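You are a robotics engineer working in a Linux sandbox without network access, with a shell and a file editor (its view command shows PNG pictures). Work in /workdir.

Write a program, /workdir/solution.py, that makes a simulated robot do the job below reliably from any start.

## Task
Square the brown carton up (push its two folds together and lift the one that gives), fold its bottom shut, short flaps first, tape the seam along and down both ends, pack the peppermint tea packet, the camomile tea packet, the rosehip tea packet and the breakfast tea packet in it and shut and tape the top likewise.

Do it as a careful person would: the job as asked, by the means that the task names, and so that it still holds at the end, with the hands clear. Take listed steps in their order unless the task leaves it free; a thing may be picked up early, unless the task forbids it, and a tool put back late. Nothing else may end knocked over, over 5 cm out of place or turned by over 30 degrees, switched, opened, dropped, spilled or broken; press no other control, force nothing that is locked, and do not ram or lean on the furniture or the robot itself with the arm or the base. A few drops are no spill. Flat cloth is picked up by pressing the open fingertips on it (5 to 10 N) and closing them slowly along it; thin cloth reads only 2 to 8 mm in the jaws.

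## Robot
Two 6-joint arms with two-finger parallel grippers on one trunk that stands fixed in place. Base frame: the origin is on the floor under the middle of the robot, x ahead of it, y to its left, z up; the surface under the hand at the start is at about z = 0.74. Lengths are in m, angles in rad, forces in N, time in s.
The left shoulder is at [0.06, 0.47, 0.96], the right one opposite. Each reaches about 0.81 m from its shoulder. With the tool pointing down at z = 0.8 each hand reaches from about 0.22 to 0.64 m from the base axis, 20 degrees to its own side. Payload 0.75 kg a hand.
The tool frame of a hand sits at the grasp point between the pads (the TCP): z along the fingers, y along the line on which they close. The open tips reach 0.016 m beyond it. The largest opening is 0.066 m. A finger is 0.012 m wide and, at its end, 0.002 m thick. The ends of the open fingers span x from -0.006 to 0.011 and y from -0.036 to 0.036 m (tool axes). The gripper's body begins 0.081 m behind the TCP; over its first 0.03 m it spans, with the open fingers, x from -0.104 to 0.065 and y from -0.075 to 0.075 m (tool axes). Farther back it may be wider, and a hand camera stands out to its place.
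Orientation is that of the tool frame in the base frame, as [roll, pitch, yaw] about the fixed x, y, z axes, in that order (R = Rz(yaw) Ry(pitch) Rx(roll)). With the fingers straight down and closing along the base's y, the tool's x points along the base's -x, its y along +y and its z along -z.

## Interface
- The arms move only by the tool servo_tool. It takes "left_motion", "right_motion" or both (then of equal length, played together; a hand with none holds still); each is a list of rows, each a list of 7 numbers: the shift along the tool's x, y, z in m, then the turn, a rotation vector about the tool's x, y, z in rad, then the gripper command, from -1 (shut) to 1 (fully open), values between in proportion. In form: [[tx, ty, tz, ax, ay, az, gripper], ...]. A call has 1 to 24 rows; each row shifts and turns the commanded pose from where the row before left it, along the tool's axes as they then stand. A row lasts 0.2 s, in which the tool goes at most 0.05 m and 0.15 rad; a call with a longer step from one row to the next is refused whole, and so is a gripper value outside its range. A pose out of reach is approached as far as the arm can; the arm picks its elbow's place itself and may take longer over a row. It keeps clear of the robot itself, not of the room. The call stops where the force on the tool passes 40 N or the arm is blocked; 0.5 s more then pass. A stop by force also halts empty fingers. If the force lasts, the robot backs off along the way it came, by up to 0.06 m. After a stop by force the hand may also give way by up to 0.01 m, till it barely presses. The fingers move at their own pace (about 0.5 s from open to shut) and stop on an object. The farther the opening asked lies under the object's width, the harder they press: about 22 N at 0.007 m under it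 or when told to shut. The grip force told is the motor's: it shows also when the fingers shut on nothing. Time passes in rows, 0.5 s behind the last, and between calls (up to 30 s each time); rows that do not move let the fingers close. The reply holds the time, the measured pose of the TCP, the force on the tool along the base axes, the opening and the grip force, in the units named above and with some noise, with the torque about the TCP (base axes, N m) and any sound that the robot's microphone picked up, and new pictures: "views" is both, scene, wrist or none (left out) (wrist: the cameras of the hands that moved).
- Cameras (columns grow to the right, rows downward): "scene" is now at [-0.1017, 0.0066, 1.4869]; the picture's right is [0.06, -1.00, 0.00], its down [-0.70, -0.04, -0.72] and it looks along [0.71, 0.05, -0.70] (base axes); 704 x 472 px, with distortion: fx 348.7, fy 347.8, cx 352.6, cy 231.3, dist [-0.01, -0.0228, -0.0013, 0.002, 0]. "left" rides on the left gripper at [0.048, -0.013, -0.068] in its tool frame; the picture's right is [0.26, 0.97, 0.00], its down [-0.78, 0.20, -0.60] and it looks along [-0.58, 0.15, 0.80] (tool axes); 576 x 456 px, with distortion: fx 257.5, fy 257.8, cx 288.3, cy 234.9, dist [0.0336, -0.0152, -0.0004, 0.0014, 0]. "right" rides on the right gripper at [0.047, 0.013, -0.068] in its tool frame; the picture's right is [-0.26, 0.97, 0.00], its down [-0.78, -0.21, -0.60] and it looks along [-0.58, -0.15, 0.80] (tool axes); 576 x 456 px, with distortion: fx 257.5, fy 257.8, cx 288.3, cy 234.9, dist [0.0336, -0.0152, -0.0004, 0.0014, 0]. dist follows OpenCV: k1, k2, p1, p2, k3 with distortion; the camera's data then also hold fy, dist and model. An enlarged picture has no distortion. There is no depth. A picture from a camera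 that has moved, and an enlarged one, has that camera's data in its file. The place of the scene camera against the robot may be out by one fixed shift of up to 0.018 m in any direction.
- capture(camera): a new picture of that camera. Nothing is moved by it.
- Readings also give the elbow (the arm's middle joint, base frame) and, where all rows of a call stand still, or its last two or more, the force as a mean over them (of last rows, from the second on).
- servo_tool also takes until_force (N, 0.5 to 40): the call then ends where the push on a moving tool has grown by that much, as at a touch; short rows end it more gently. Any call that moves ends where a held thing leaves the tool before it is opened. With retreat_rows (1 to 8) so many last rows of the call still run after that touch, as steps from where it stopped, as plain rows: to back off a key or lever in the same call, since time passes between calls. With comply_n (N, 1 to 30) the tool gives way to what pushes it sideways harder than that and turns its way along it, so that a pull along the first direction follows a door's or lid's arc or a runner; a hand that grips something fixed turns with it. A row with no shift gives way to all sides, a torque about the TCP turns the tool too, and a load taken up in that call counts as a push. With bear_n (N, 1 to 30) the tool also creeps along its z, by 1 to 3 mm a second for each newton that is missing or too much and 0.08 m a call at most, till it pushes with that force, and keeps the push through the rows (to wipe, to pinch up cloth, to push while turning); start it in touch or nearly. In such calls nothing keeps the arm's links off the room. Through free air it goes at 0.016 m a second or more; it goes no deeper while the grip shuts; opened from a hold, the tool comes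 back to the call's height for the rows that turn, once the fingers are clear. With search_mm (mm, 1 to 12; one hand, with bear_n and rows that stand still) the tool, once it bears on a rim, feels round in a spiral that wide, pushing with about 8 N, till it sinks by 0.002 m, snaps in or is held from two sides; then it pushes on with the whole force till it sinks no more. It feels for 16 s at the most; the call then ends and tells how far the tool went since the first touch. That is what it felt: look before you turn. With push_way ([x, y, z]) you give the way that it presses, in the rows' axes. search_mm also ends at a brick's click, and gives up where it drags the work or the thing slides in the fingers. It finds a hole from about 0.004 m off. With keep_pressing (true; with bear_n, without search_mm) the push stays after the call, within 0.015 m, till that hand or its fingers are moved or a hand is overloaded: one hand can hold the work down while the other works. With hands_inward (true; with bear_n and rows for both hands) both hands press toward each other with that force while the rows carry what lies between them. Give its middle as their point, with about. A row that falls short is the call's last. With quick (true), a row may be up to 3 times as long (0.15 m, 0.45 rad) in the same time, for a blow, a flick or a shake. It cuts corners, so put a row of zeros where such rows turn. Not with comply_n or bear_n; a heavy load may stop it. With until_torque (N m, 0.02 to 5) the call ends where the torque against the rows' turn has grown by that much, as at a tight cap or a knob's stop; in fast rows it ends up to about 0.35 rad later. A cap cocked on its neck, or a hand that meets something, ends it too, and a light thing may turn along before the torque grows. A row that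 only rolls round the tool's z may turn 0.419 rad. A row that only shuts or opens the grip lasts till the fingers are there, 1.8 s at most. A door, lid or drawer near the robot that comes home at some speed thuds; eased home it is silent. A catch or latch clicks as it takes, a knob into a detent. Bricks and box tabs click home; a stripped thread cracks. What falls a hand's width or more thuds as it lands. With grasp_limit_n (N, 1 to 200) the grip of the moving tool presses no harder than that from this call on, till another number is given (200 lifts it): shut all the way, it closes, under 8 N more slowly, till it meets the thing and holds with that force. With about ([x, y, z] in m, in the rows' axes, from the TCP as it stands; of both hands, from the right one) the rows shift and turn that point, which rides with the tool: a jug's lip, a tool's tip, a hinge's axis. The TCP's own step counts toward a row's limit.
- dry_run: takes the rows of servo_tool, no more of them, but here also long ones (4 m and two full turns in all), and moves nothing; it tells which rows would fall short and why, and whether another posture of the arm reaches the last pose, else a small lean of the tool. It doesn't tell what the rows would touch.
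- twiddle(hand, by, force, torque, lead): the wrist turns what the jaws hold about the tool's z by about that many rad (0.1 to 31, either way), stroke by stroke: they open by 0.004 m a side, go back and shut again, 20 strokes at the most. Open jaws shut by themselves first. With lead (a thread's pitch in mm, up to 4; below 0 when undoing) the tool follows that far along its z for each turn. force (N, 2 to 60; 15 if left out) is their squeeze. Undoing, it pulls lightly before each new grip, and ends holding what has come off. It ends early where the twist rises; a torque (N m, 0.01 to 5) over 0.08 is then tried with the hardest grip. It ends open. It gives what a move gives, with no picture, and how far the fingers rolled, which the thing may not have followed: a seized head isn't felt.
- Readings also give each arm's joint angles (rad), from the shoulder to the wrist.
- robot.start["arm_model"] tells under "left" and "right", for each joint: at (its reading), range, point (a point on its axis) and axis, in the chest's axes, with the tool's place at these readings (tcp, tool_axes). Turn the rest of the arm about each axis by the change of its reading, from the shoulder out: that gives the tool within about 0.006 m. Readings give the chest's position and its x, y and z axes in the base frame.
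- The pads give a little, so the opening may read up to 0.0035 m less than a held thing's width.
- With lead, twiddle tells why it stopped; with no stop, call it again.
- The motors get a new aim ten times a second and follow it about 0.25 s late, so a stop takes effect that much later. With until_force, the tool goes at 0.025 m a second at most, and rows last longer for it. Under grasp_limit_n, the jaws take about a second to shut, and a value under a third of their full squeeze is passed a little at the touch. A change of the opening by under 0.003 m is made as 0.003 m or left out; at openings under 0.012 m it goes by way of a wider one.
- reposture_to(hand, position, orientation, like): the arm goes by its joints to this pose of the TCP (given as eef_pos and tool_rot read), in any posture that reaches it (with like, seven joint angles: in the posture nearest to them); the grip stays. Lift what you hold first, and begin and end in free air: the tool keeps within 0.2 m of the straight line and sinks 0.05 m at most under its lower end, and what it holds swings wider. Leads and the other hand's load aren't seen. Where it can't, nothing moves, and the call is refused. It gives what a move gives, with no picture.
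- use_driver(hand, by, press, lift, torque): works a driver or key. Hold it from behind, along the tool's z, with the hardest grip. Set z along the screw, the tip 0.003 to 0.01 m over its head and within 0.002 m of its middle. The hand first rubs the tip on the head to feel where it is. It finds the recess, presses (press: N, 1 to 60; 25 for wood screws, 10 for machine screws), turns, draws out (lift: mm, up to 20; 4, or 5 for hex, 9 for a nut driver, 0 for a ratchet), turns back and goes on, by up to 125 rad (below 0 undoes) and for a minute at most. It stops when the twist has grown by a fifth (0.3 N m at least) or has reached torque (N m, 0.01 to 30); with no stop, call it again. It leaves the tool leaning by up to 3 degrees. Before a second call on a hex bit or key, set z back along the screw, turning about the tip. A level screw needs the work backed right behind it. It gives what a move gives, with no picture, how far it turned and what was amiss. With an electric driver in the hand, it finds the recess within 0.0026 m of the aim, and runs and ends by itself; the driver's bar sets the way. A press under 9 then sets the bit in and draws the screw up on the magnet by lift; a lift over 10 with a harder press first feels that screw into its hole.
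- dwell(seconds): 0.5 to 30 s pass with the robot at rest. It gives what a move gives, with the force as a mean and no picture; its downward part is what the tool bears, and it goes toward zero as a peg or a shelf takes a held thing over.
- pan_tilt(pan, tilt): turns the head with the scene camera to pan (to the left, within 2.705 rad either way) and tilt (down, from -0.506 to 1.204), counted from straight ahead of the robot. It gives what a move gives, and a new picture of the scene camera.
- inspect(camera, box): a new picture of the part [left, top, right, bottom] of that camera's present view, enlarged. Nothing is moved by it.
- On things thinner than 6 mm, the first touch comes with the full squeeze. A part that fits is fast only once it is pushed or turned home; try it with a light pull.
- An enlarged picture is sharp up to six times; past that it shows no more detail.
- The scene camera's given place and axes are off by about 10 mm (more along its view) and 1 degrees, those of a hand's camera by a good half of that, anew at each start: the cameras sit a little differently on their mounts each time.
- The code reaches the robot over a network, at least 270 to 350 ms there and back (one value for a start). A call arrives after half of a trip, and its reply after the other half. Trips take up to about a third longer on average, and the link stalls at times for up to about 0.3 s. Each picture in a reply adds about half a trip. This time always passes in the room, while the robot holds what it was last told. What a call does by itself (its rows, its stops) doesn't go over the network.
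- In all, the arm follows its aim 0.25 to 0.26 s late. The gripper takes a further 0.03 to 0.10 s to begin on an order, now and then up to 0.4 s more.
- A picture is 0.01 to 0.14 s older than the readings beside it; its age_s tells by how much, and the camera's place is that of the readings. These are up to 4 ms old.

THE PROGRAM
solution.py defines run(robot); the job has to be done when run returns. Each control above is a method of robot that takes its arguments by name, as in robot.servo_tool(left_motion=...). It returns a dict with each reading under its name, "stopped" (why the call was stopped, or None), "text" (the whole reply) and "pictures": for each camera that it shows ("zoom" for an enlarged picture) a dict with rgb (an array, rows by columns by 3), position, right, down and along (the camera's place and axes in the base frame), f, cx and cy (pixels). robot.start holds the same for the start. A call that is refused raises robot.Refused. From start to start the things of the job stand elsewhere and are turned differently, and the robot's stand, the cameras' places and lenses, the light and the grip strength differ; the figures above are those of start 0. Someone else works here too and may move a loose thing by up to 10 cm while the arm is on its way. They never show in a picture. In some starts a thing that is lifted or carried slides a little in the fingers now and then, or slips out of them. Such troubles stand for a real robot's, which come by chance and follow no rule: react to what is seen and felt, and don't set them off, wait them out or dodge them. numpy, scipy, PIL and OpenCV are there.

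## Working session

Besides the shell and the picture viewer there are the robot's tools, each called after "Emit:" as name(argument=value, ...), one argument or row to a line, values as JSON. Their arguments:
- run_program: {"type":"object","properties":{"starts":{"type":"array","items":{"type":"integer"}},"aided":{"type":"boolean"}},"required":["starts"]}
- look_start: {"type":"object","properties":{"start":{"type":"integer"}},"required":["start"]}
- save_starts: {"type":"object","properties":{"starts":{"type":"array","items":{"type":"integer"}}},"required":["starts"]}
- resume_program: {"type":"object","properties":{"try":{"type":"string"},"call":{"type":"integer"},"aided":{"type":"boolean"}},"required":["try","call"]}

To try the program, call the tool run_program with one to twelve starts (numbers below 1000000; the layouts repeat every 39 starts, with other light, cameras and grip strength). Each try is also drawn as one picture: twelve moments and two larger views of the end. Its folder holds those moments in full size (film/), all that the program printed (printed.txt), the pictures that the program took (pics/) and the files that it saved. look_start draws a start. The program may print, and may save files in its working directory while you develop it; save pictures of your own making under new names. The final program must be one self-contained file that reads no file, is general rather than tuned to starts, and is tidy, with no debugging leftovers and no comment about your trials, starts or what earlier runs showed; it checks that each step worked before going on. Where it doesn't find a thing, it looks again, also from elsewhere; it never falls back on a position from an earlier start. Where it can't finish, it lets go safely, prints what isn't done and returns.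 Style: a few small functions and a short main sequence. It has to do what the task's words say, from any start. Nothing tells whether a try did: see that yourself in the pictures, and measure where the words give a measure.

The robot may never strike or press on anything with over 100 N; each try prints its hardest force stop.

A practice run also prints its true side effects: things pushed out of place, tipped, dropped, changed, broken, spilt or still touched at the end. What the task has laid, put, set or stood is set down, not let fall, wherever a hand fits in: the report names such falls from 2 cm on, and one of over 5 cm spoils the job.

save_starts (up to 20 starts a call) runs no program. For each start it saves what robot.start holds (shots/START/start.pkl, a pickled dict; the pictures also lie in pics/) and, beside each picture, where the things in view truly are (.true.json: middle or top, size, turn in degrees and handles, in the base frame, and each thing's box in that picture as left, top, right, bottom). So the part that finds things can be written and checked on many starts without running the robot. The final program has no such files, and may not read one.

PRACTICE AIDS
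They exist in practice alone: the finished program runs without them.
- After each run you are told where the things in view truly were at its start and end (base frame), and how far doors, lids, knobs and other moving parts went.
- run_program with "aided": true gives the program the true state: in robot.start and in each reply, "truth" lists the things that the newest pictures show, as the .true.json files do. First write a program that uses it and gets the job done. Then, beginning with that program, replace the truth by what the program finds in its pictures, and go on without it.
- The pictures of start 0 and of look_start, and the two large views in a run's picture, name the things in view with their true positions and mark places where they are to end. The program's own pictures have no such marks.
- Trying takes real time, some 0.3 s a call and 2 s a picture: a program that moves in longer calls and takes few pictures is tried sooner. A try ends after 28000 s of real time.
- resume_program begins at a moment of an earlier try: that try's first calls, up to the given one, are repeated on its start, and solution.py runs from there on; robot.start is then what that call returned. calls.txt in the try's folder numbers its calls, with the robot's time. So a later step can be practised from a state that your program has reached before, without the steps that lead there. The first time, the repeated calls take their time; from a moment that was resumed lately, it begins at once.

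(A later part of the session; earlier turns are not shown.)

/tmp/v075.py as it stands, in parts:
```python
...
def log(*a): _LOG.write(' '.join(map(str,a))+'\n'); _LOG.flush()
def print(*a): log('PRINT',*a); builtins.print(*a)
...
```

Emit:
run_program(
  starts=[115,119,120,121,122,123,124,125,126,127,128,129],
  aided=true,
)

```text
start 115: the program ran to its end; ended at 1144 s after 454 calls; force stops 0; side effects: none; picture: runs/075_start115/film.png
truly, at the start (base frame, m): brown carton middle [0.353, -0.254, 0.742], turned -100.0 degrees; peppermint tea packet middle [0.319, -0.052, 0.759], turned -173.0 degrees; brown carton inside top [0.311, -0.246, 0.818], turned -100.0 degrees; camomile tea packet middle [0.326, 0.242, 0.759], turned 126.0 degrees; rosehip tea packet middle [0.509, -0.074, 0.759], turned -60.0 degrees; breakfast tea packet middle [0.489, 0.046, 0.759], turned 42.0 degrees; brown carton left wall middle [0.359, -0.219, 0.748], turned to 2.0 degrees (shut 90.0, open 0.0); brown carton left top flap middle [0.44, -0.234, 0.748], turned to 0.0 degrees (shut 90.0, open 0.0); brown carton left bottom flap middle [0.278, -0.205, 0.748], turned to 0.0 degrees (shut 90.0, open 0.0); brown carton front top flap middle [0.438, -0.269, 0.742], turned to 0.0 degrees (shut 90.0, open 0.0); brown carton front bottom flap middle [0.268, -0.239, 0.742], turned to 0.0 degrees (shut 90.0, open 0.0); brown carton back wall middle [0.326, -0.401, 0.751], turned to 178.0 degrees (shut 90.0, open 0.0); brown carton back top flap middle [0.411, -0.417, 0.751], turned to 0.0 degrees (shut 90.0, open 0.0); brown carton back bottom flap middle [0.241, -0.386, 0.751], turned to 0.0 degrees (shut 90.0, open 0.0); leaflet middle [0.723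, -0.097, 0.873], turned -85.0 degrees; red tape gun middle [0.531, -0.56, 0.769], turned 16.0 degrees
truly, at the end (base frame, m): brown carton middle [0.413, -0.048, 0.79], turned -31.0 degrees; peppermint tea packet middle [0.434, -0.178, 0.766], turned 55.0 degrees; camomile tea packet middle [0.293, -0.087, 0.766], turned 62.0 degrees; rosehip tea packet middle [0.338, -0.115, 0.766], turned 61.0 degrees; breakfast tea packet middle [0.382, -0.144, 0.765], turned 59.0 degrees; red tape gun middle [0.538, -0.551, 0.769], turned 17.0 degrees
truly, parts that move: brown carton left wall turns from 90 (shut) to 0 (open) degrees: 2 at the start, 2 to 135 on the way, 87.5 at the end; brown carton left top flap turns from 90 (shut) to 0 (open) degrees: 0 at the start, 0 to 93 on the way, 89.8 at the end; brown carton left bottom flap turns from 90 (shut) to 0 (open) degrees: 0 at the start, 0 to 102.2 on the way, 89.7 at the end; brown carton front top flap turns from 90 (shut) to 0 (open) degrees: 0 at the start, -1.1 to 90.4 on the way, 90.1 at the end; brown carton front bottom flap turns from 90 (shut) to 0 (open) degrees: 0 at the start, -1.5 to 90.6 on the way, 90 at the end; brown carton back wall turns from 90 (shut) to 0 (open) degrees: 178 at the start, 45 to 178 on the way, 92.5 at the end; brown carton back top flap turns from 90 (shut) to 0 (open) degrees: 0 at the start, 0 to 90.3 on the way, 90 at the end; brown carton back bottom flap turns from 90 (shut) to 0 (open) degrees: 0 at the start, -1.5 to 90.3 on the way, 90 at the end
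lay ready: the breakfast tea has been moved
The carton is packed and taped.

start 119: the program ran to its end; ended at 1160 s after 445 calls; force stops 0; side effects: none; picture: runs/075_start119/film.png
truly, at the start (base frame, m): brown carton middle [0.421, -0.198, 0.742], turned -80.0 degrees; peppermint tea packet middle [0.254, -0.031, 0.759], turned 102.0 degrees; brown carton inside top [0.379, -0.206, 0.818], turned -80.0 degrees; camomile tea packet middle [0.28, 0.093, 0.759], turned 19.0 degrees; rosehip tea packet middle [0.53, 0.082, 0.759], turned -9.0 degrees; breakfast tea packet middle [0.401, 0.08, 0.759], turned -21.0 degrees; brown carton left bottom flap middle [0.333, -0.178, 0.748], turned to 0.0 degrees (shut 90.0, open 0.0); brown carton front bottom flap middle [0.336, -0.213, 0.742], turned to 0.0 degrees (shut 90.0, open 0.0); brown carton left wall middle [0.414, -0.163, 0.748], turned to 2.0 degrees (shut 90.0, open 0.0); brown carton back bottom flap middle [0.363, -0.361, 0.751], turned to 0.0 degrees (shut 90.0, open 0.0); brown carton left top flap middle [0.495, -0.149, 0.748], turned to 0.0 degrees (shut 90.0, open 0.0); brown carton back wall middle [0.448, -0.345, 0.751], turned to 178.0 degrees (shut 90.0, open 0.0); brown carton front top flap middle [0.506, -0.182, 0.742], turned to 0.0 degrees (shut 90.0, open 0.0); brown carton back top flap middle [0.533, -0.33, 0.751], turned to 0.0 degrees (shut 90.0, open 0.0); leaflet middle [0.709, -0.203, 0.873], turned -93.0 degrees
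truly, at the end (base frame, m): brown carton middle [0.423, -0.043, 0.79], turned -33.0 degrees; peppermint tea packet middle [0.444, -0.171, 0.766], turned 55.0 degrees; camomile tea packet middle [0.303, -0.08, 0.766], turned -119.0 degrees; rosehip tea packet middle [0.35, -0.106, 0.766], turned 60.0 degrees; breakfast tea packet middle [0.393, -0.137, 0.765], turned 60.0 degrees; red tape gun middle [0.544, -0.561, 0.769], turned 18.0 degrees
truly, parts that move: brown carton left bottom flap turns from 90 (shut) to 0 (open) degrees: 0 at the start, 0 to 103.8 on the way, 89.7 at the end; brown carton front bottom flap turns from 90 (shut) to 0 (open) degrees: 0 at the start, -1.5 to 90.6 on the way, 90 at the end; brown carton left wall turns from 90 (shut) to 0 (open) degrees: 2 at the start, 2 to 135 on the way, 87.5 at the end; brown carton back bottom flap turns from 90 (shut) to 0 (open) degrees: 0 at the start, -1.5 to 90.3 on the way, 90 at the end; brown carton left top flap turns from 90 (shut) to 0 (open) degrees: 0 at the start, 0 to 93.9 on the way, 89.9 at the end; brown carton back wall turns from 90 (shut) to 0 (open) degrees: 178 at the start, 45 to 178 on the way, 92.5 at the end; brown carton front top flap turns from 90 (shut) to 0 (open) degrees: 0 at the start, -0.3 to 90.4 on the way, 90.2 at the end; brown carton back top flap turns from 90 (shut) to 0 (open) degrees: 0 at the start, -0.3 to 90.3 on the way, 90.1 at the end
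The carton is packed and taped.

start 120: the program ran to its end; ended at 1040 s after 401 calls; force stops 0; side effects: none; picture: runs/075_start120/film.png
truly, at the start (base frame, m): brown carton middle [0.475, -0.07, 0.742], turned -90.0 degrees; peppermint tea packet middle [0.435, 0.124, 0.759], turned 3.0 degrees; brown carton inside top [0.433, -0.07, 0.818], turned -90.0 degrees; camomile tea packet middle [0.302, 0.191, 0.759], turned -92.0 degrees; rosehip tea packet middle [0.354, 0.315, 0.759], turned -22.0 degrees; breakfast tea packet middle [0.511, 0.242, 0.759], turned -30.0 degrees; brown carton left bottom flap middle [0.393, -0.035, 0.748], turned to 0.0 degrees (shut 90.0, open 0.0); brown carton front bottom flap middle [0.389, -0.07, 0.742], turned to 0.0 degrees (shut 90.0, open 0.0); brown carton back bottom flap middle [0.389, -0.22, 0.751], turned to 0.0 degrees (shut 90.0, open 0.0); brown carton left wall middle [0.475, -0.035, 0.748], turned to 2.0 degrees (shut 90.0, open 0.0); brown carton back wall middle [0.475, -0.22, 0.751], turned to 178.0 degrees (shut 90.0, open 0.0); brown carton left top flap middle [0.557, -0.035, 0.748], turned to 0.0 degrees (shut 90.0, open 0.0); brown carton front top flap middle [0.561, -0.07, 0.742], turned to 0.0 degrees (shut 90.0, open 0.0); brown carton back top flap middle [0.561, -0.22, 0.751], turned to 0.0 degrees (shut 90.0, open 0.0)
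truly, at the end (base frame, m): brown carton middle [0.422, -0.053, 0.79], turned -33.0 degrees; peppermint tea packet middle [0.44, -0.186, 0.766], turned -124.0 degrees; camomile tea packet middle [0.301, -0.091, 0.766], turned 60.0 degrees; rosehip tea packet middle [0.341, -0.129, 0.765], turned -122.0 degrees; breakfast tea packet middle [0.388, -0.152, 0.765], turned -122.0 degrees; red tape gun middle [0.538, -0.472, 0.769], turned 10.0 degrees
truly, parts that move: brown carton left bottom flap turns from 90 (shut) to 0 (open) degrees: 0 at the start, 0 to 103.9 on the way, 89.7 at the end; brown carton front bottom flap turns from 90 (shut) to 0 (open) degrees: 0 at the start, -1.5 to 90.7 on the way, 90 at the end; brown carton back bottom flap turns from 90 (shut) to 0 (open) degrees: 0 at the start, -1.5 to 90.3 on the way, 90 at the end; brown carton left wall turns from 90 (shut) to 0 (open) degrees: 2 at the start, 2 to 135 on the way, 87.6 at the end; brown carton back wall turns from 90 (shut) to 0 (open) degrees: 178 at the start, 45 to 178 on the way, 92.4 at the end; brown carton left top flap turns from 90 (shut) to 0 (open) degrees: 0 at the start, 0 to 92 on the way, 89.7 at the end; brown carton front top flap turns from 90 (shut) to 0 (open) degrees: 0 at the start, -0.3 to 90.4 on the way, 88.9 at the end; brown carton back top flap turns from 90 (shut) to 0 (open) degrees: 0 at the start, -0.3 to 89.2 on the way, 89.1 at the end
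The carton is packed and taped.

start 121: the program ran to its end; ended at 1209 s after 480 calls; force stops 0; side effects: none; picture: runs/075_start121/film.png
truly, at the start (base frame, m): brown carton middle [0.34, -0.189, 0.742], turned -60.0 degrees; peppermint tea packet middle [0.284, 0.026, 0.759], turned -46.0 degrees; brown carton inside top [0.304, -0.21, 0.818], turned -60.0 degrees; camomile tea packet middle [0.431, 0.101, 0.759], turned -12.0 degrees; rosehip tea packet middle [0.433, -0.011, 0.759], turned 177.0 degrees; breakfast tea packet middle [0.605, 0.136, 0.759], turned -122.0 degrees; brown carton left wall middle [0.323, -0.159, 0.748], turned to 2.0 degrees (shut 90.0, open 0.0); brown carton left bottom flap middle [0.251, -0.2, 0.748], turned to 0.0 degrees (shut 90.0, open 0.0); brown carton left top flap middle [0.394, -0.118, 0.748], turned to 0.0 degrees (shut 90.0, open 0.0); brown carton front bottom flap middle [0.265, -0.232, 0.742], turned to 0.0 degrees (shut 90.0, open 0.0); brown carton front top flap middle [0.415, -0.146, 0.742], turned to 0.0 degrees (shut 90.0, open 0.0); brown carton back wall middle [0.415, -0.319, 0.751], turned to 178.0 degrees (shut 90.0, open 0.0); brown carton back bottom flap middle [0.34, -0.362, 0.751], turned to 0.0 degrees (shut 90.0, open 0.0); brown carton back top flap middle [0.49, -0.276, 0.751], turned to 0.0 degrees (shut 90.0, open 0.0)
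truly, at the end (base frame, m): brown carton middle [0.416, -0.062, 0.79], turned -36.0 degrees; peppermint tea packet middle [0.431, -0.19, 0.766], turned 54.0 degrees; camomile tea packet middle [0.294, -0.091, 0.766], turned -123.0 degrees; rosehip tea packet middle [0.339, -0.12, 0.766], turned -125.0 degrees; breakfast tea packet middle [0.38, -0.153, 0.765], turned 53.0 degrees; red tape gun middle [0.394, -0.571, 0.769], turned -16.0 degrees
truly, parts that move: brown carton left wall turns from 90 (shut) to 0 (open) degrees: 2 at the start, 2 to 135 on the way, 87.6 at the end; brown carton left bottom flap turns from 90 (shut) to 0 (open) degrees: 0 at the start, 0 to 103.6 on the way, 89.7 at the end; brown carton left top flap turns from 90 (shut) to 0 (open) degrees: 0 at the start, 0 to 95.4 on the way, 89.7 at the end; brown carton front bottom flap turns from 90 (shut) to 0 (open) degrees: 0 at the start, -1.5 to 90.7 on the way, 90 at the end; brown carton front top flap turns from 90 (shut) to 0 (open) degrees: 0 at the start, -0.7 to 90.4 on the way, 89.8 at the end; brown carton back wall turns from 90 (shut) to 0 (open) degrees: 178 at the start, 45 to 178 on the way, 92.4 at the end; brown carton back bottom flap turns from 90 (shut) to 0 (open) degrees: 0 at the start, -1.5 to 90.3 on the way, 90 at the end; brown carton back top flap turns from 90 (shut) to 0 (open) degrees: 0 at the start, -0.1 to 90.3 on the way, 90 at the end
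lay ready: the peppermint tea has been moved
The carton is packed and taped.

start 122: the program ran to its end; ended at 1196 s after 467 calls; force stops 0; side effects: none; picture: runs/075_start122/film.png
truly, at the start (base frame, m): brown carton middle [0.383, -0.083, 0.742], turned -3.0 degrees; peppermint tea packet middle [0.292, 0.18, 0.759], turned -120.0 degrees; brown carton inside top [0.381, -0.125, 0.818], turned -3.0 degrees; camomile tea packet middle [0.42, 0.395, 0.759], turned -38.0 degrees; rosehip tea packet middle [0.413, 0.156, 0.759], turned 14.0 degrees; breakfast tea packet middle [0.58, 0.198, 0.759], turned 91.0 degrees; brown carton left wall middle [0.348, -0.081, 0.748], turned to 2.0 degrees (shut 90.0, open 0.0); brown carton left top flap middle [0.352, 0.001, 0.748], turned to 0.0 degrees (shut 90.0, open 0.0); brown carton left bottom flap middle [0.344, -0.164, 0.748], turned to 0.0 degrees (shut 90.0, open 0.0); brown carton front top flap middle [0.387, 0.003, 0.742], turned to 0.0 degrees (shut 90.0, open 0.0); brown carton front bottom flap middle [0.379, -0.169, 0.742], turned to 0.0 degrees (shut 90.0, open 0.0); brown carton back wall middle [0.533, -0.09, 0.751], turned to 178.0 degrees (shut 90.0, open 0.0); brown carton back top flap middle [0.537, -0.004, 0.751], turned to 0.0 degrees (shut 90.0, open 0.0); brown carton back bottom flap middle [0.529, -0.176, 0.751], turned to 0.0 degrees (shut 90.0, open 0.0); red tape gun middle [0.406, -0.396, 0.769], turned 9.0 degrees
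truly, at the end (base frame, m): brown carton middle [0.416, -0.049, 0.79], turned -33.0 degrees; peppermint tea packet middle [0.438, -0.178, 0.766], turned 57.0 degrees; camomile tea packet middle [0.299, -0.079, 0.766], turned 60.0 degrees; rosehip tea packet middle [0.343, -0.111, 0.766], turned -120.0 degrees; breakfast tea packet middle [0.386, -0.146, 0.765], turned -124.0 degrees; red tape gun middle [0.414, -0.381, 0.769], turned 26.0 degrees
truly, parts that move: brown carton left wall turns from 90 (shut) to 0 (open) degrees: 2 at the start, 2 to 135 on the way, 87.5 at the end; brown carton left top flap turns from 90 (shut) to 0 (open) degrees: 0 at the start, 0 to 92.5 on the way, 89.9 at the end; brown carton left bottom flap turns from 90 (shut) to 0 (open) degrees: 0 at the start, 0 to 103.6 on the way, 89.7 at the end; brown carton front top flap turns from 90 (shut) to 0 (open) degrees: 0 at the start, -0.9 to 90.4 on the way, 90.2 at the end; brown carton front bottom flap turns from 90 (shut) to 0 (open) degrees: 0 at the start, -1.5 to 90.6 on the way, 90 at the end; brown carton back wall turns from 90 (shut) to 0 (open) degrees: 178 at the start, 45 to 178 on the way, 92.5 at the end; brown carton back top flap turns from 90 (shut) to 0 (open) degrees: 0 at the start, 0 to 90.3 on the way, 90.1 at the end; brown carton back bottom flap turns from 90 (shut) to 0 (open) degrees: 0 at the start, -1.4 to 90.3 on the way, 90 at the end
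lay ready: the rosehip tea has been moved
The carton is packed and taped.

start 123: the program ran to its end; ended at 1083 s after 428 calls; force stops 0; side effects: none; picture: runs/075_start123/film.png
truly, at the start (base frame, m): peppermint tea packet middle [0.397, 0.256, 0.759], turned 53.0 degrees; brown carton inside top [0.414, -0.011, 0.818], turned -117.0 degrees; camomile tea packet middle [0.283, 0.264, 0.759], turned -81.0 degrees; rosehip tea packet middle [0.525, 0.163, 0.759], turned -175.0 degrees; breakfast tea packet middle [0.581, 0.259, 0.759], turned -42.0 degrees; brown carton front bottom flap middle [0.375, 0.009, 0.742], turned to 0.0 degrees (shut 90.0, open 0.0); brown carton left bottom flap middle [0.394, 0.039, 0.748], turned to 0.0 degrees (shut 90.0, open 0.0); brown carton back bottom flap middle [0.306, -0.124, 0.751], turned to 0.0 degrees (shut 90.0, open 0.0); brown carton left wall middle [0.468, 0.001, 0.748], turned to 2.0 degrees (shut 90.0, open 0.0); brown carton back wall middle [0.383, -0.164, 0.751], turned to 178.0 degrees (shut 90.0, open 0.0); brown carton left top flap middle [0.541, -0.037, 0.748], turned to 0.0 degrees (shut 90.0, open 0.0); brown carton front top flap middle [0.528, -0.07, 0.742], turned to 0.0 degrees (shut 90.0, open 0.0); brown carton back top flap middle [0.46, -0.203, 0.751], turned to 0.0 degrees (shut 90.0, open 0.0)
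truly, at the end (base frame, m): brown carton middle [0.419, -0.05, 0.79], turned -32.0 degrees; peppermint tea packet middle [0.441, -0.177, 0.766], turned -125.0 degrees; camomile tea packet middle [0.3, -0.084, 0.766], turned -120.0 degrees; rosehip tea packet middle [0.347, -0.111, 0.766], turned -121.0 degrees; breakfast tea packet middle [0.39, -0.144, 0.765], turned 57.0 degrees; red tape gun middle [0.478, -0.434, 0.769], turned 12.0 degrees
truly, parts that move: brown carton front bottom flap turns from 90 (shut) to 0 (open) degrees: 0 at the start, -1.5 to 90.7 on the way, 90 at the end; brown carton left bottom flap turns from 90 (shut) to 0 (open) degrees: 0 at the start, 0 to 103.9 on the way, 89.7 at the end; brown carton back bottom flap turns from 90 (shut) to 0 (open) degrees: 0 at the start, -1.5 to 90.3 on the way, 90 at the end; brown carton left wall turns from 90 (shut) to 0 (open) degrees: 2 at the start, 2 to 135 on the way, 87.5 at the end; brown carton back wall turns from 90 (shut) to 0 (open) degrees: 178 at the start, 45 to 178 on the way, 92.5 at the end; brown carton left top flap turns from 90 (shut) to 0 (open) degrees: 0 at the start, 0 to 90.7 on the way, 89.9 at the end; brown carton front top flap turns from 90 (shut) to 0 (open) degrees: 0 at the start, -1 to 90.3 on the way, 90.2 at the end; brown carton back top flap turns from 90 (shut) to 0 (open) degrees: 0 at the start, -0.3 to 90.3 on the way, 90.1 at the end
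lay ready: the peppermint tea has been moved
The carton is packed and taped.

start 124: the program ran to its end; ended at 1110 s after 424 calls; force stops 0; side effects: none; picture: runs/075_start124/film.png
truly, at the start (base frame, m): brown carton middle [0.359, -0.07, 0.742], turned -90.0 degrees; peppermint tea packet middle [0.277, 0.155, 0.759], turned -97.0 degrees; brown carton inside top [0.317, -0.07, 0.818], turned -90.0 degrees; camomile tea packet middle [0.379, 0.192, 0.759], turned -53.0 degrees; rosehip tea packet middle [0.535, 0.066, 0.759], turned 137.0 degrees; breakfast tea packet middle [0.509, 0.224, 0.759], turned 157.0 degrees; brown carton left wall middle [0.359, -0.035, 0.748], turned to 2.0 degrees (shut 90.0, open 0.0); brown carton left bottom flap middle [0.277, -0.034, 0.748], turned to 0.0 degrees (shut 90.0, open 0.0); brown carton front bottom flap middle [0.273, -0.069, 0.742], turned to 0.0 degrees (shut 90.0, open 0.0); brown carton left top flap middle [0.442, -0.035, 0.748], turned to 0.0 degrees (shut 90.0, open 0.0); brown carton front top flap middle [0.446, -0.071, 0.742], turned to 0.0 degrees (shut 90.0, open 0.0); brown carton back wall middle [0.358, -0.22, 0.751], turned to 178.0 degrees (shut 90.0, open 0.0); brown carton back bottom flap middle [0.272, -0.219, 0.751], turned to 0.0 degrees (shut 90.0, open 0.0); brown carton back top flap middle [0.445, -0.22, 0.751], turned to 0.0 degrees (shut 90.0, open 0.0); leaflet middle [0.698, -0.055, 0.873], turned -91.0 degrees
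truly, at the end (base frame, m): brown carton middle [0.418, -0.057, 0.79], turned -34.0 degrees; peppermint tea packet middle [0.434, -0.187, 0.766], turned 53.0 degrees; camomile tea packet middle [0.299, -0.085, 0.766], turned 58.0 degrees; rosehip tea packet middle [0.339, -0.113, 0.766], turned -123.0 degrees; breakfast tea packet middle [0.38, -0.153, 0.765], turned 51.0 degrees; red tape gun middle [0.47, -0.515, 0.769], turned -1.0 degrees
truly, parts that move: brown carton left wall turns from 90 (shut) to 0 (open) degrees: 2 at the start, 2 to 135 on the way, 87.5 at the end; brown carton left bottom flap turns from 90 (shut) to 0 (open) degrees: 0 at the start, 0 to 102.8 on the way, 89.7 at the end; brown carton front bottom flap turns from 90 (shut) to 0 (open) degrees: 0 at the start, -1.5 to 90.6 on the way, 90 at the end; brown carton left top flap turns from 90 (shut) to 0 (open) degrees: 0 at the start, 0 to 90 on the way, 89.9 at the end; brown carton front top flap turns from 90 (shut) to 0 (open) degrees: 0 at the start, -0.9 to 90.3 on the way, 90.2 at the end; brown carton back wall turns from 90 (shut) to 0 (open) degrees: 178 at the start, 45 to 178 on the way, 92.5 at the end; brown carton back bottom flap turns from 90 (shut) to 0 (open) degrees: 0 at the start, -1.5 to 90.3 on the way, 90 at the end; brown carton back top flap turns from 90 (shut) to 0 (open) degrees: 0 at the start, 0 to 90.3 on the way, 90.1 at the end
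The carton is packed and taped.

start 125: the program ran to its end; ended at 1111 s after 436 calls; force stops 0; side effects: none; picture: runs/075_start125/film.png
truly, at the start (base frame, m): brown carton middle [0.432, -0.201, 0.742], turned -74.0 degrees; peppermint tea packet middle [0.32, -0.035, 0.759], turned 169.0 degrees; brown carton inside top [0.392, -0.213, 0.818], turned -74.0 degrees; camomile tea packet middle [0.435, 0.112, 0.759], turned 86.0 degrees; rosehip tea packet middle [0.543, 0.008, 0.759], turned -93.0 degrees; breakfast tea packet middle [0.344, 0.091, 0.759], turned 68.0 degrees; brown carton back wall middle [0.474, -0.345, 0.751], turned to 178.0 degrees (shut 90.0, open 0.0); brown carton back bottom flap middle [0.391, -0.369, 0.751], turned to 0.0 degrees (shut 90.0, open 0.0); brown carton back top flap middle [0.557, -0.321, 0.751], turned to 0.0 degrees (shut 90.0, open 0.0); brown carton left wall middle [0.423, -0.168, 0.748], turned to 2.0 degrees (shut 90.0, open 0.0); brown carton front bottom flap middle [0.35, -0.225, 0.742], turned to 0.0 degrees (shut 90.0, open 0.0); brown carton front top flap middle [0.515, -0.177, 0.742], turned to 0.0 degrees (shut 90.0, open 0.0); brown carton left bottom flap middle [0.344, -0.191, 0.748], turned to 0.0 degrees (shut 90.0, open 0.0); brown carton left top flap middle [0.502, -0.145, 0.748], turned to 0.0 degrees (shut 90.0, open 0.0); leaflet middle [0.721, -0.219, 0.873], turned -83.0 degrees; red tape gun middle [0.476, -0.642, 0.769], turned 12.0 degrees
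truly, at the end (base frame, m): brown carton middle [0.427, -0.05, 0.79], turned -33.0 degrees; peppermint tea packet middle [0.45, -0.174, 0.766], turned 55.0 degrees; camomile tea packet middle [0.308, -0.084, 0.766], turned 60.0 degrees; rosehip tea packet middle [0.354, -0.111, 0.766], turned -122.0 degrees; breakfast tea packet middle [0.396, -0.142, 0.765], turned 58.0 degrees; red tape gun middle [0.485, -0.634, 0.769], turned 13.0 degrees
truly, parts that move: brown carton back wall turns from 90 (shut) to 0 (open) degrees: 178 at the start, 45 to 178 on the way, 92.5 at the end; brown carton back bottom flap turns from 90 (shut) to 0 (open) degrees: 0 at the start, -1.5 to 90.3 on the way, 90 at the end; brown carton back top flap turns from 90 (shut) to 0 (open) degrees: 0 at the start, -0.5 to 90.3 on the way, 90.1 at the end; brown carton left wall turns from 90 (shut) to 0 (open) degrees: 2 at the start, 2 to 135 on the way, 87.5 at the end; brown carton front bottom flap turns from 90 (shut) to 0 (open) degrees: 0 at the start, -1.5 to 90.7 on the way, 90 at the end; brown carton front top flap turns from 90 (shut) to 0 (open) degrees: 0 at the start, -0.2 to 90.4 on the way, 90.2 at the end; brown carton left bottom flap turns from 90 (shut) to 0 (open) degrees: 0 at the start, 0 to 103.5 on the way, 89.7 at the end; brown carton left top flap turns from 90 (shut) to 0 (open) degrees: 0 at the start, 0 to 95.5 on the way, 89.9 at the end
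The carton is packed and taped.

start 126: the program ran to its end; ended at 1434 s after 550 calls; force stops 0; side effects: none; picture: runs/075_start126/film.png
truly, at the start (base frame, m): brown carton middle [0.331, -0.183, 0.742], turned -81.0 degrees; peppermint tea packet middle [0.372, 0.075, 0.759], turned 65.0 degrees; brown carton inside top [0.29, -0.189, 0.818], turned -81.0 degrees; camomile tea packet middle [0.338, 0.189, 0.759], turned -72.0 degrees; rosehip tea packet middle [0.528, -0.035, 0.759], turned -100.0 degrees; breakfast tea packet middle [0.521, 0.087, 0.759], turned -16.0 degrees; brown carton left wall middle [0.326, -0.148, 0.748], turned to 2.0 degrees (shut 90.0, open 0.0); brown carton back wall middle [0.354, -0.331, 0.751], turned to 178.0 degrees (shut 90.0, open 0.0); brown carton left top flap middle [0.408, -0.136, 0.748], turned to 0.0 degrees (shut 90.0, open 0.0); brown carton front top flap middle [0.417, -0.17, 0.742], turned to 0.0 degrees (shut 90.0, open 0.0); brown carton back top flap middle [0.439, -0.318, 0.751], turned to 0.0 degrees (shut 90.0, open 0.0); brown carton left bottom flap middle [0.245, -0.16, 0.748], turned to 0.0 degrees (shut 90.0, open 0.0); brown carton front bottom flap middle [0.246, -0.196, 0.742], turned to 0.0 degrees (shut 90.0, open 0.0); brown carton back bottom flap middle [0.268, -0.344, 0.751], turned to 0.0 degrees (shut 90.0, open 0.0); leaflet middle [0.694, -0.126, 0.873], turned -87.0 degrees
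truly, at the end (base frame, m): brown carton middle [0.419, -0.054, 0.79], turned -33.0 degrees; peppermint tea packet middle [0.438, -0.184, 0.766], turned -125.0 degrees; camomile tea packet middle [0.3, -0.09, 0.766], turned 63.0 degrees; rosehip tea packet middle [0.346, -0.118, 0.765], turned 61.0 degrees; breakfast tea packet middle [0.389, -0.15, 0.765], turned -121.0 degrees; red tape gun middle [0.4, -0.605, 0.769], turned -8.0 degrees
truly, parts that move: brown carton left wall turns from 90 (shut) to 0 (open) degrees: 2 at the start, 2 to 135 on the way, 87.5 at the end; brown carton back wall turns from 90 (shut) to 0 (open) degrees: 178 at the start, 45 to 178 on the way, 92.5 at the end; brown carton left top flap turns from 90 (shut) to 0 (open) degrees: 0 at the start, 0 to 90 on the way, 89.7 at the end; brown carton front top flap turns from 90 (shut) to 0 (open) degrees: 0 at the start, -1.4 to 90.3 on the way, 90 at the end; brown carton back top flap turns from 90 (shut) to 0 (open) degrees: 0 at the start, -0.3 to 90.3 on the way, 90 at the end; brown carton left bottom flap turns from 90 (shut) to 0 (open) degrees: 0 at the start, 0 to 104.5 on the way, 89.7 at the end; brown carton front bottom flap turns from 90 (shut) to 0 (open) degrees: 0 at the start, -1.5 to 90.7 on the way, 90 at the end; brown carton back bottom flap turns from 90 (shut) to 0 (open) degrees: 0 at the start, -1.5 to 90.3 on the way, 90 at the end
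seal: the tape does not cover the seam and both ends
seal: the tape does not cover the seam and both ends
The carton is packed and taped.

start 127: the program ran to its end; ended at 1028 s after 394 calls; force stops 0; side effects: none; picture: runs/075_start127/film.png
truly, at the start (base frame, m): brown carton middle [0.448, -0.126, 0.742], turned -85.0 degrees; peppermint tea packet middle [0.431, 0.05, 0.759], turned 41.0 degrees; brown carton inside top [0.406, -0.13, 0.818], turned -85.0 degrees; camomile tea packet middle [0.434, 0.307, 0.759], turned -60.0 degrees; rosehip tea packet middle [0.615, 0.297, 0.759], turned 176.0 degrees; breakfast tea packet middle [0.552, 0.143, 0.759], turned -94.0 degrees; brown carton left bottom flap middle [0.362, -0.099, 0.748], turned to 0.0 degrees (shut 90.0, open 0.0); brown carton front bottom flap middle [0.362, -0.134, 0.742], turned to 0.0 degrees (shut 90.0, open 0.0); brown carton left wall middle [0.444, -0.091, 0.748], turned to 2.0 degrees (shut 90.0, open 0.0); brown carton left top flap middle [0.527, -0.084, 0.748], turned to 0.0 degrees (shut 90.0, open 0.0); brown carton back bottom flap middle [0.375, -0.283, 0.751], turned to 0.0 degrees (shut 90.0, open 0.0); brown carton front top flap middle [0.534, -0.119, 0.742], turned to 0.0 degrees (shut 90.0, open 0.0); brown carton back wall middle [0.461, -0.276, 0.751], turned to 178.0 degrees (shut 90.0, open 0.0); brown carton back top flap middle [0.547, -0.268, 0.751], turned to 0.0 degrees (shut 90.0, open 0.0)
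truly, at the end (base frame, m): brown carton middle [0.427, -0.055, 0.79], turned -34.0 degrees; peppermint tea packet middle [0.446, -0.182, 0.766], turned -125.0 degrees; camomile tea packet middle [0.307, -0.086, 0.766], turned -121.0 degrees; rosehip tea packet middle [0.351, -0.116, 0.766], turned -123.0 degrees; breakfast tea packet middle [0.392, -0.151, 0.765], turned 55.0 degrees
truly, parts that move: brown carton left bottom flap turns from 90 (shut) to 0 (open) degrees: 0 at the start, 0 to 102.1 on the way, 89.7 at the end; brown carton front bottom flap turns from 90 (shut) to 0 (open) degrees: 0 at the start, -1.5 to 90.6 on the way, 90 at the end; brown carton left wall turns from 90 (shut) to 0 (open) degrees: 2 at the start, 2 to 135 on the way, 87.6 at the end; brown carton left top flap turns from 90 (shut) to 0 (open) degrees: 0 at the start, 0 to 93.5 on the way, 89.7 at the end; brown carton back bottom flap turns from 90 (shut) to 0 (open) degrees: 0 at the start, -1.5 to 90.3 on the way, 90 at the end; brown carton front top flap turns from 90 (shut) to 0 (open) degrees: 0 at the start, -1 to 90.4 on the way, 89.9 at the end; brown carton back wall turns from 90 (shut) to 0 (open) degrees: 178 at the start, 45 to 178 on the way, 92.4 at the end; brown carton back top flap turns from 90 (shut) to 0 (open) degrees: 0 at the start, 0 to 90.3 on the way, 90 at the end
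The carton is packed and taped.

start 128: the program ran to its end; ended at 1314 s after 514 calls; force stops 0; side effects: none; picture: runs/075_start128/film.png
truly, at the start (base frame, m): brown carton middle [0.412, 0.011, 0.742], turned -108.0 degrees; peppermint tea packet middle [0.383, 0.338, 0.759], turned 164.0 degrees; brown carton inside top [0.372, 0.025, 0.818], turned -108.0 degrees; camomile tea packet middle [0.378, 0.232, 0.759], turned 153.0 degrees; rosehip tea packet middle [0.248, 0.301, 0.759], turned 78.0 degrees; breakfast tea packet middle [0.536, 0.202, 0.759], turned 42.0 degrees; brown carton front bottom flap middle [0.33, 0.038, 0.742], turned to 0.0 degrees (shut 90.0, open 0.0); brown carton back bottom flap middle [0.284, -0.104, 0.751], turned to 0.0 degrees (shut 90.0, open 0.0); brown carton back wall middle [0.366, -0.131, 0.751], turned to 178.0 degrees (shut 90.0, open 0.0); brown carton left bottom flap middle [0.345, 0.07, 0.748], turned to 0.0 degrees (shut 90.0, open 0.0); brown carton left wall middle [0.423, 0.045, 0.748], turned to 2.0 degrees (shut 90.0, open 0.0); brown carton front top flap middle [0.494, -0.015, 0.742], turned to 0.0 degrees (shut 90.0, open 0.0); brown carton back top flap middle [0.448, -0.158, 0.751], turned to 0.0 degrees (shut 90.0, open 0.0); brown carton left top flap middle [0.501, 0.019, 0.748], turned to 0.0 degrees (shut 90.0, open 0.0); leaflet middle [0.721, -0.006, 0.873], turned -97.0 degrees
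truly, at the end (base frame, m): brown carton middle [0.419, -0.049, 0.79], turned -33.0 degrees; peppermint tea packet middle [0.44, -0.175, 0.766], turned -126.0 degrees; camomile tea packet middle [0.294, -0.092, 0.766], turned -120.0 degrees; rosehip tea packet middle [0.347, -0.111, 0.765], turned -121.0 degrees; breakfast tea packet middle [0.39, -0.144, 0.765], turned -123.0 degrees; red tape gun middle [0.465, -0.412, 0.769], turned 13.0 degrees
truly, parts that move: brown carton front bottom flap turns from 90 (shut) to 0 (open) degrees: 0 at the start, -1.5 to 90.7 on the way, 90 at the end; brown carton back bottom flap turns from 90 (shut) to 0 (open) degrees: 0 at the start, -1.5 to 90.3 on the way, 90 at the end; brown carton back wall turns from 90 (shut) to 0 (open) degrees: 178 at the start, 45 to 178 on the way, 92.5 at the end; brown carton left bottom flap turns from 90 (shut) to 0 (open) degrees: 0 at the start, 0 to 104.7 on the way, 89.7 at the end; brown carton left wall turns from 90 (shut) to 0 (open) degrees: 2 at the start, 2 to 135 on the way, 87.5 at the end; brown carton front top flap turns from 90 (shut) to 0 (open) degrees: 0 at the start, -1.1 to 90.4 on the way, 90.2 at the end; brown carton back top flap turns from 90 (shut) to 0 (open) degrees: 0 at the start, 0 to 90.3 on the way, 90.1 at the end; brown carton left top flap turns from 90 (shut) to 0 (open) degrees: 0 at the start, 0 to 94 on the way, 89.9 at the end
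seal: the tape does not cover the seam and both ends
The carton is packed and taped.

start 129: the program ran to its end; ended at 1349 s after 528 calls; force stops 0; side effects: none; picture: runs/075_start129/film.png
truly, at the start (base frame, m): peppermint tea packet middle [0.457, 0.197, 0.759], turned 175.0 degrees; brown carton inside top [0.424, -0.064, 0.818], turned -101.0 degrees; camomile tea packet middle [0.383, 0.313, 0.759], turned -64.0 degrees; rosehip tea packet middle [0.56, 0.288, 0.759], turned 74.0 degrees; breakfast tea packet middle [0.573, 0.109, 0.759], turned 35.0 degrees; brown carton left bottom flap middle [0.392, -0.021, 0.748], turned to 0.0 degrees (shut 90.0, open 0.0); brown carton front bottom flap middle [0.381, -0.055, 0.742], turned to 0.0 degrees (shut 90.0, open 0.0); brown carton left wall middle [0.473, -0.038, 0.748], turned to 2.0 degrees (shut 90.0, open 0.0); brown carton back bottom flap middle [0.351, -0.202, 0.751], turned to 0.0 degrees (shut 90.0, open 0.0); brown carton back wall middle [0.436, -0.219, 0.751], turned to 178.0 degrees (shut 90.0, open 0.0); brown carton left top flap middle [0.553, -0.054, 0.748], turned to 0.0 degrees (shut 90.0, open 0.0); brown carton front top flap middle [0.55, -0.089, 0.742], turned to 0.0 degrees (shut 90.0, open 0.0); brown carton back top flap middle [0.521, -0.236, 0.751], turned to 0.0 degrees (shut 90.0, open 0.0)
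truly, at the end (base frame, m): brown carton middle [0.469, -0.055, 0.79], turned -35.0 degrees; peppermint tea packet middle [0.483, -0.185, 0.766], turned 52.0 degrees; camomile tea packet middle [0.347, -0.089, 0.766], turned -121.0 degrees; rosehip tea packet middle [0.395, -0.114, 0.765], turned 57.0 degrees; breakfast tea packet middle [0.438, -0.145, 0.765], turned -124.0 degrees; red tape gun middle [0.563, -0.456, 0.769], turned 10.0 degrees
truly, parts that move: brown carton left bottom flap turns from 90 (shut) to 0 (open) degrees: 0 at the start, 0 to 103 on the way, 89.7 at the end; brown carton front bottom flap turns from 90 (shut) to 0 (open) degrees: 0 at the start, -1.7 to 90.6 on the way, 90 at the end; brown carton left wall turns from 90 (shut) to 0 (open) degrees: 2 at the start, 2 to 135 on the way, 87.6 at the end; brown carton back bottom flap turns from 90 (shut) to 0 (open) degrees: 0 at the start, -1.5 to 90.3 on the way, 90 at the end; brown carton back wall turns from 90 (shut) to 0 (open) degrees: 178 at the start, 45 to 178 on the way, 92.4 at the end; brown carton left top flap turns from 90 (shut) to 0 (open) degrees: 0 at the start, 0 to 94 on the way, 89.7 at the end; brown carton front top flap turns from 90 (shut) to 0 (open) degrees: 0 at the start, -2 to 90.4 on the way, 90 at the end; brown carton back top flap turns from 90 (shut) to 0 (open) degrees: 0 at the start, -1 to 90.3 on the way, 89.9 at the end
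begin strip: a move was stopped: stopped in row 5 (right hand): the held thing left the tool; the commanded pose is now the measured one
seal: the tape does not cover the seam and both ends
seal: the tape does not cover the seam and both ends
The carton is packed and taped.
```

```bash
cd /workdir; mkdir -p backup/src_075 && cp src/*.py backup/src_075/; python3 tools/lat.py 075; for s in 126 128 129; do echo == $s; grep -h "TAPE\|PRINT" runs/075_start$s/log.txt | cut -c1-100; done
```

```text
075_129 T box-5,0 -3 5 -7.0 -5 -5 4 -1 R 
075_127 T box1,0 -9 3 -6.2 -1 -3 3 5 R 
075_121 B box5,1 -6 4 -5.1 9 9 12 11 R 
075_120 B box-3,1 -3 5 -5.0 11 10 15 12 R 
075_121 T box5,1 -5 4 -4.9 6 4 9 7 R 
075_122 B box-0,0 -3 8 -4.9 0 1 6 4 R 
075_115 B box-4,1 -6 5 -4.6 3 0 1 2 R 
075_129 B box-2,1 -4 6 -4.6 8 9 13 13 R BAD
075_129 B box-1,0 -4 4 -4.5 3 3 16 17 15 15  
075_120 T box-4,0 -2 3 -4.4 5 1 9 8 R 
075_115 T box-5,0 -5 6 -4.2 4 -1 7 5 2 R 
075_129 B box-2,0 -5 3 -4.2 6 4 13 14 17 15  BAD
075_127 B box2,1 -7 2 -4.1 1 0 5 3 R 
075_126 B box0,2 1 6 -1.0 0 -7 -2 -12 -14 -16  BAD
075_123 T box-4,0 -3 4 -0.9 1 -3 4 3 R 
075_119 B box-8,1 -5 4 -0.8 3 -4 1 0 0 -2 R 
075_128 B box-4,1 -4 3 -0.8 -2 -2 3 1 1 3  
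075_124 T box2,2 -3 5 -0.7 -2 -7 -1 -3 -5 -5  
075_126 T box-0,1 -2 5 -0.7 -3 -5 5 1 2 0  
075_126 B box0,2 -3 4 -0.6 1 -1 2 -3 -8 -8  
075_128 B box-5,2 -2 3 -0.6 -4 -10 -4 -13 -15 -16  BAD
075_122 T box-3,0 -1 4 -0.5 -3 -6 7 3 R 
075_119 T box-8,0 -4 2 -0.3 -4 -6 1 0 1 1  
075_126 T box0,0 -2 3 -0.3 -9 -8 1 -4 -7 -7  BAD
075_123 B box-3,0 -3 2 -0.2 -1 -4 6 2 R 
075_125 B box-2,0 -3 1 -0.2 0 -3 6 2 R 
075_124 B box2,2 -6 3 -0.1 -1 -2 3 0 -3 -4  
075_125 T box-3,0 -4 1 0.2 -3 -3 4 3 R 
075_128 T box-5,0 -4 -2 0.7 -3 -4 1 0 0 0 R 
0 [-3.6  -1.02  3.28] 3.4
1 [-6.44 -1.29  3.29] 3.5
2 [ 1.54 -1.16  1.46] 4.1
3 [-1.57 -1.62  0.69] 5.4
== 126
[142] TAPE seam True 24 35 46 44 48 203 221 168 27 54 24 16
[142] TAPE near False 4 2 1
[217] TAPE seam True 26 17 13 14 18 24 30 36 40 44 47 47
[217] TAPE near False 24 25 3
PRINT seal: the tape does not cover the seam and both ends
[224] TAPE seam True 25 17 13 14 19 24 30 36 41 45 46 47
[224] TAPE near False 26 24 3
[268] TAPE seam True 37 22 13 13 17 23 29 35 40 45 46 49
[268] TAPE near True 29 24 22
[271] TAPE far True 35 48 43
[420] TAPE seam True 10 40 41 51 22 76 152 158 34 23 26 22
[420] TAPE near False 1 4 25
[482] TAPE seam True 58 33 24 16 14 18 23 29 35 40 43 49
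[482] TAPE near False 1 3 34
PRINT seal: the tape does not cover the seam and both ends
[489] TAPE seam True 60 34 24 15 14 17 23 29 33 40 44 48
[489] TAPE near False 1 2 35
[533] TAPE seam True 53 35 25 16 14 17 23 29 34 39 45 50
[533] TAPE near True 40 32 32
[536] TAPE far True 21 25 33
PRINT The carton is packed and taped.
== 128
[154] TAPE seam True 25 30 35 39 31 142 185 161 24 67 37 22
[154] TAPE near False 11 2 2
[216] TAPE seam True 24 15 12 17 23 29 35 41 45 48 51 52
[216] TAPE near False 47 46 5
PRINT seal: the tape does not cover the seam and both ends
[223] TAPE seam True 21 15 13 17 23 30 35 39 45 49 51 52
[223] TAPE near False 49 44 8
[267] TAPE seam True 22 15 12 16 22 29 35 40 45 49 50 53
[267] TAPE near True 54 47 41
[270] TAPE far True 37 58 54
[422] TAPE seam False 8 37 34 43 13 104 176 164 53 33 39 24
[497] TAPE seam True 30 26 17 14 18 24 30 36 42 46 49 51
[497] TAPE near True 48 39 33
[500] TAPE far True 25 24 30
PRINT The carton is packed and taped.
== 129
[126] TAPE seam True 22 38 38 47 59 147 176 136 31 47 29 26
[126] TAPE near False 0 3 1
PRINT begin strip: a move was stopped: stopped in row 5 (right hand): the held thing left the tool; 
[209] TAPE seam True 15 12 13 16 22 28 31 35 40 44 45 51
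[209] TAPE near False 2 2 0
PRINT seal: the tape does not cover the seam and both ends
[216] TAPE seam True 15 12 12 17 22 27 31 35 41 44 45 51
[216] TAPE near False 1 2 0
[259] TAPE seam True 15 12 13 17 22 27 32 35 39 45 46 51
[259] TAPE near False 81 76 10
PRINT seal: the tape does not cover the seam and both ends
[266] TAPE seam True 16 12 13 16 21 26 30 35 39 44 45 51
[266] TAPE near False 79 77 8
[311] TAPE seam True 15 12 13 16 22 27 32 35 41 44 45 52
[311] TAPE near True 79 78 74
[314] TAPE far True 37 27 31
[462] TAPE seam False 7 39 41 48 31 86 122 142 32 19 34 30
[524] TAPE seam True 22 18 13 13 17 21 28 32 37 40 44 48
[524] TAPE near True 71 63 58
[527] TAPE far True 26 34 36
PRINT The carton is packed and taped.
```

```bash
cd /workdir && python3 - <<'P'
import re
for s,ks in ((126,(0,2)),(128,(0,)),(129,(0,1)),(123,(0,))):
    L=open(f'runs/075_start{s}/log.txt').read().split('\n')
    idx=[i for i,l in enumerate(L) if 'held gun' in l]
    for k in ks:
        print('==',s,k); 
        for l in L[idx[k]:idx[k]+45]:
            if '>>' in l: print('   ',l.split('>>')[1][10:-2]); continue
            if 'TAPE' in l or 'ROLLED (0, 0.07' in l: break
            l=re.sub(r'L[\d/]+ ','',l); l=re.sub(r',t90.*','',l); l=re.sub(r'ROLLED \(.*?\)','    ->',l)
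            if ' l:' in l: continue
            print(l[:110])
P
```

```text
== 126 0
[192] held gun 1,-0,6 [-0. -1.  0.] ('true c', '-2,5,5', 'h', '-2,4,3')
    rip
[195] r:474,-197,938 e=-2,0,-5 w=22 F=1,-0,-8 | box 433,-66,864,139.0
    -> (133,0,27 t2 w22.5)R
    snap, rip, rip
[196] r:394,-132,926 e=-6,4,-0 w=22 F=4,4,5 | box 433,-66,864,139.0
    -> (21,-7,17 t9 w21.9)RR
    rip, rip, rip, rip
[199] r:268,-20,894 e=-1,1,5 w=22 F=-0,2,-2 | box 433,-66,864,139.0
    -> (-149,-2,-15 t60 w21.9)RRRR
[200] r:289,-38,895 e=-0,-1,-0 w=22 F=-3,12,-4 
    -> (-126,-12,-20 t61 w22.2)
[201] r:291,-42,904 e=0,-3,5 w=23 F=-0,-9,-5 
    -> (-127,-14,-18 t60 w22.8)
[202] r:294,-41,906 e=1,-1,3 w=23 F=-1,-7,-5 
    -> (-130,-16,-20 t59 w23.1)
    rip, snap
[204] r:375,-117,984 e=-2,0,0 w=22 F=-5,-5,-9 
== 126 2
[457] held gun -2,0,3 [-0.  -0.3 -0. ] ('true c', '-2,4,3', 'h', '-2,3,4')
    rip, snap, rip
    rip
[460] r:479,-198,866 e=-0,-3,-5 w=22 F=0,-0,-8 | box 425,-64,790,-36.0
    -> (130,-9,28 t-1 w21.9)RRR
    rip, rip
[461] r:394,-136,853 e=-7,3,-1 w=22 F=5,4,1 | box 425,-64,790,-36.0
    -> (22,-8,16 t9 w21.9)RR
    rip, rip, rip, rip
[464] r:263,-31,824 e=0,1,7 w=22 F=0,1,-3 | box 426,-64,790,-36.0
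    -> (-145,1,-13 t60 w21.9)RRRR
[465] r:283,-49,824 e=-1,-2,1 w=22 F=-4,10,-6 
    -> (-122,-4,-17 t62 w22.2)
[466] r:285,-53,832 e=-1,-5,5 w=23 F=-0,-7,-3 
    -> (-123,-7,-15 t60 w22.8)
[467] r:287,-52,833 e=-0,-3,3 w=23 F=-1,-5,-3 
    -> (-124,-7,-17 t60 w23.1)
    snap
[469] r:377,-122,911 e=1,-1,-1 w=23 F=-6,-4,-6 
== 128 0
[191] held gun -2,0,3 [-0.  -0.6 -0. ] ('true c', '-0,-1,-1', 'h', '-0,-1,-1')
    rip
[194] r:475,-196,937 e=-4,0,-6 w=23 F=3,1,-8 | box 434,-57,864,140.0
    -> (136,-4,24 t3 w22.7)R
    snap, rip, rip
[195] r:397,-131,927 e=-6,5,1 w=22 F=5,2,6 | box 434,-57,864,140.0
    -> (23,-10,17 t10 w22.0)RR
    rip, rip, rip, rip
[198] r:269,-21,895 e=-1,1,6 w=22 F=0,-1,-2 
    -> (-146,-4,-13 t61 w22.0)RRRR
[199] r:288,-38,893 e=-2,-0,-2 w=22 F=-3,12,-5 
    -> (-129,-13,-26 t60 w22.5)
[200] r:291,-41,900 e=-1,-1,0 w=23 F=-1,-4,-5 
    -> (-128,-15,-25 t60 w23.0)
[201] r:293,-41,902 e=-1,-0,-0 w=23 F=-1,-3,-4 
    -> (-128,-16,-23 t60 w23.2)
    rip, snap
[203] r:381,-118,985 e=1,-0,1 w=23 F=-5,-4,-8 
== 129 0
[183] held gun -5,0,3 [-0.  -4.2 -0. ] ('true c', '-2,2,-0', 'h', '-2,2,-3')
    rip
    rip
[186] r:519,-200,937 e=1,-1,-5 w=22 F=0,0,-8 | box 477,-62,864,140.0
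    -> (129,6,26 t0 w21.9)RR
    rip, rip
[187] r:441,-134,928 e=-3,3,2 w=22 F=5,3,6 | box 477,-62,864,140.0
    -> (25,4,18 t10 w21.9)RR
    rip, rip, rip, rip
[190] r:314,-21,895 e=0,-0,6 w=22 F=-0,1,-2 | box 477,-62,864,140.0
    -> (-145,13,-12 t62 w21.9)RRRR
[191] r:329,-34,893 e=-5,3,-3 w=22 F=-3,9,-5 
    -> (-128,14,-19 t62 w21.9)
[192] r:331,-35,897 e=-5,3,-2 w=22 F=-3,-1,-5 | box 478,-62,864,141.0
    -> (-129,17,-18 t62 w22.2)
[193] r:334,-37,902 e=-4,3,-1 w=22 F=-3,-4,-4 
    -> (-129,15,-16 t62 w22.5)
    snap
[195] r:426,-120,987 e=5,-2,3 w=22 F=-6,-4,-8 | box 483,-58,864,145.0
== 129 1
[235] held gun -4,0,6 [ 0.  -4.6  0. ] ('true c', '-1,4,1', 'h', '-2,3,-3')
    rip
    rip
[238] r:537,-187,938 e=-1,-0,-4 w=22 F=2,0,-7 | box 479,-55,864,146.0
    -> (126,8,28 t-1 w21.9)RR
    rip, rip, rip
[239] r:453,-130,928 e=-4,4,2 w=22 F=5,2,4 
    -> (26,9,18 t10 w21.9)RRR
    rip, rip, rip, rip
[242] r:317,-34,895 e=3,-2,6 w=22 F=0,-0,-0 
    -> (-139,13,-13 t61 w21.9)RRRR
    rip
[243] r:329,-42,894 e=-7,4,-2 w=22 F=-5,10,-5 | box 480,-55,864,146.0
    -> (-129,13,-20 t62 w21.9)R
    snap
[245] r:434,-120,985 e=3,-3,1 w=22 F=-6,-4,-8 
== 123 0
[184] held gun -3,0,2 [-0.  -0.2 -0. ] ('true c', '-3,4,-3', 'h', '-3,2,-2')
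    rip
    rip
[187] r:482,-197,940 e=-1,1,-3 w=22 F=2,0,-7 | box 441,-60,864,140.0
    -> (127,-1,31 t-0 w22.0)RR
    rip, rip
[188] r:402,-134,925 e=-7,3,-1 w=22 F=4,3,3 | box 441,-60,864,140.0
    -> (23,-4,17 t9 w22.0)RR
    rip, rip, rip, rip
[191] r:277,-19,893 e=-2,-0,4 w=22 F=0,-0,-1 
    -> (-148,6,-13 t61 w22.0)RRRR
    rip
[192] r:296,-35,893 e=-3,1,-2 w=22 F=-5,14,-4 
    -> (-128,2,-18 t62 w22.4)R
    rip, snap
[194] r:386,-119,982 e=1,-2,-2 w=22 F=-5,-4,-8 
```

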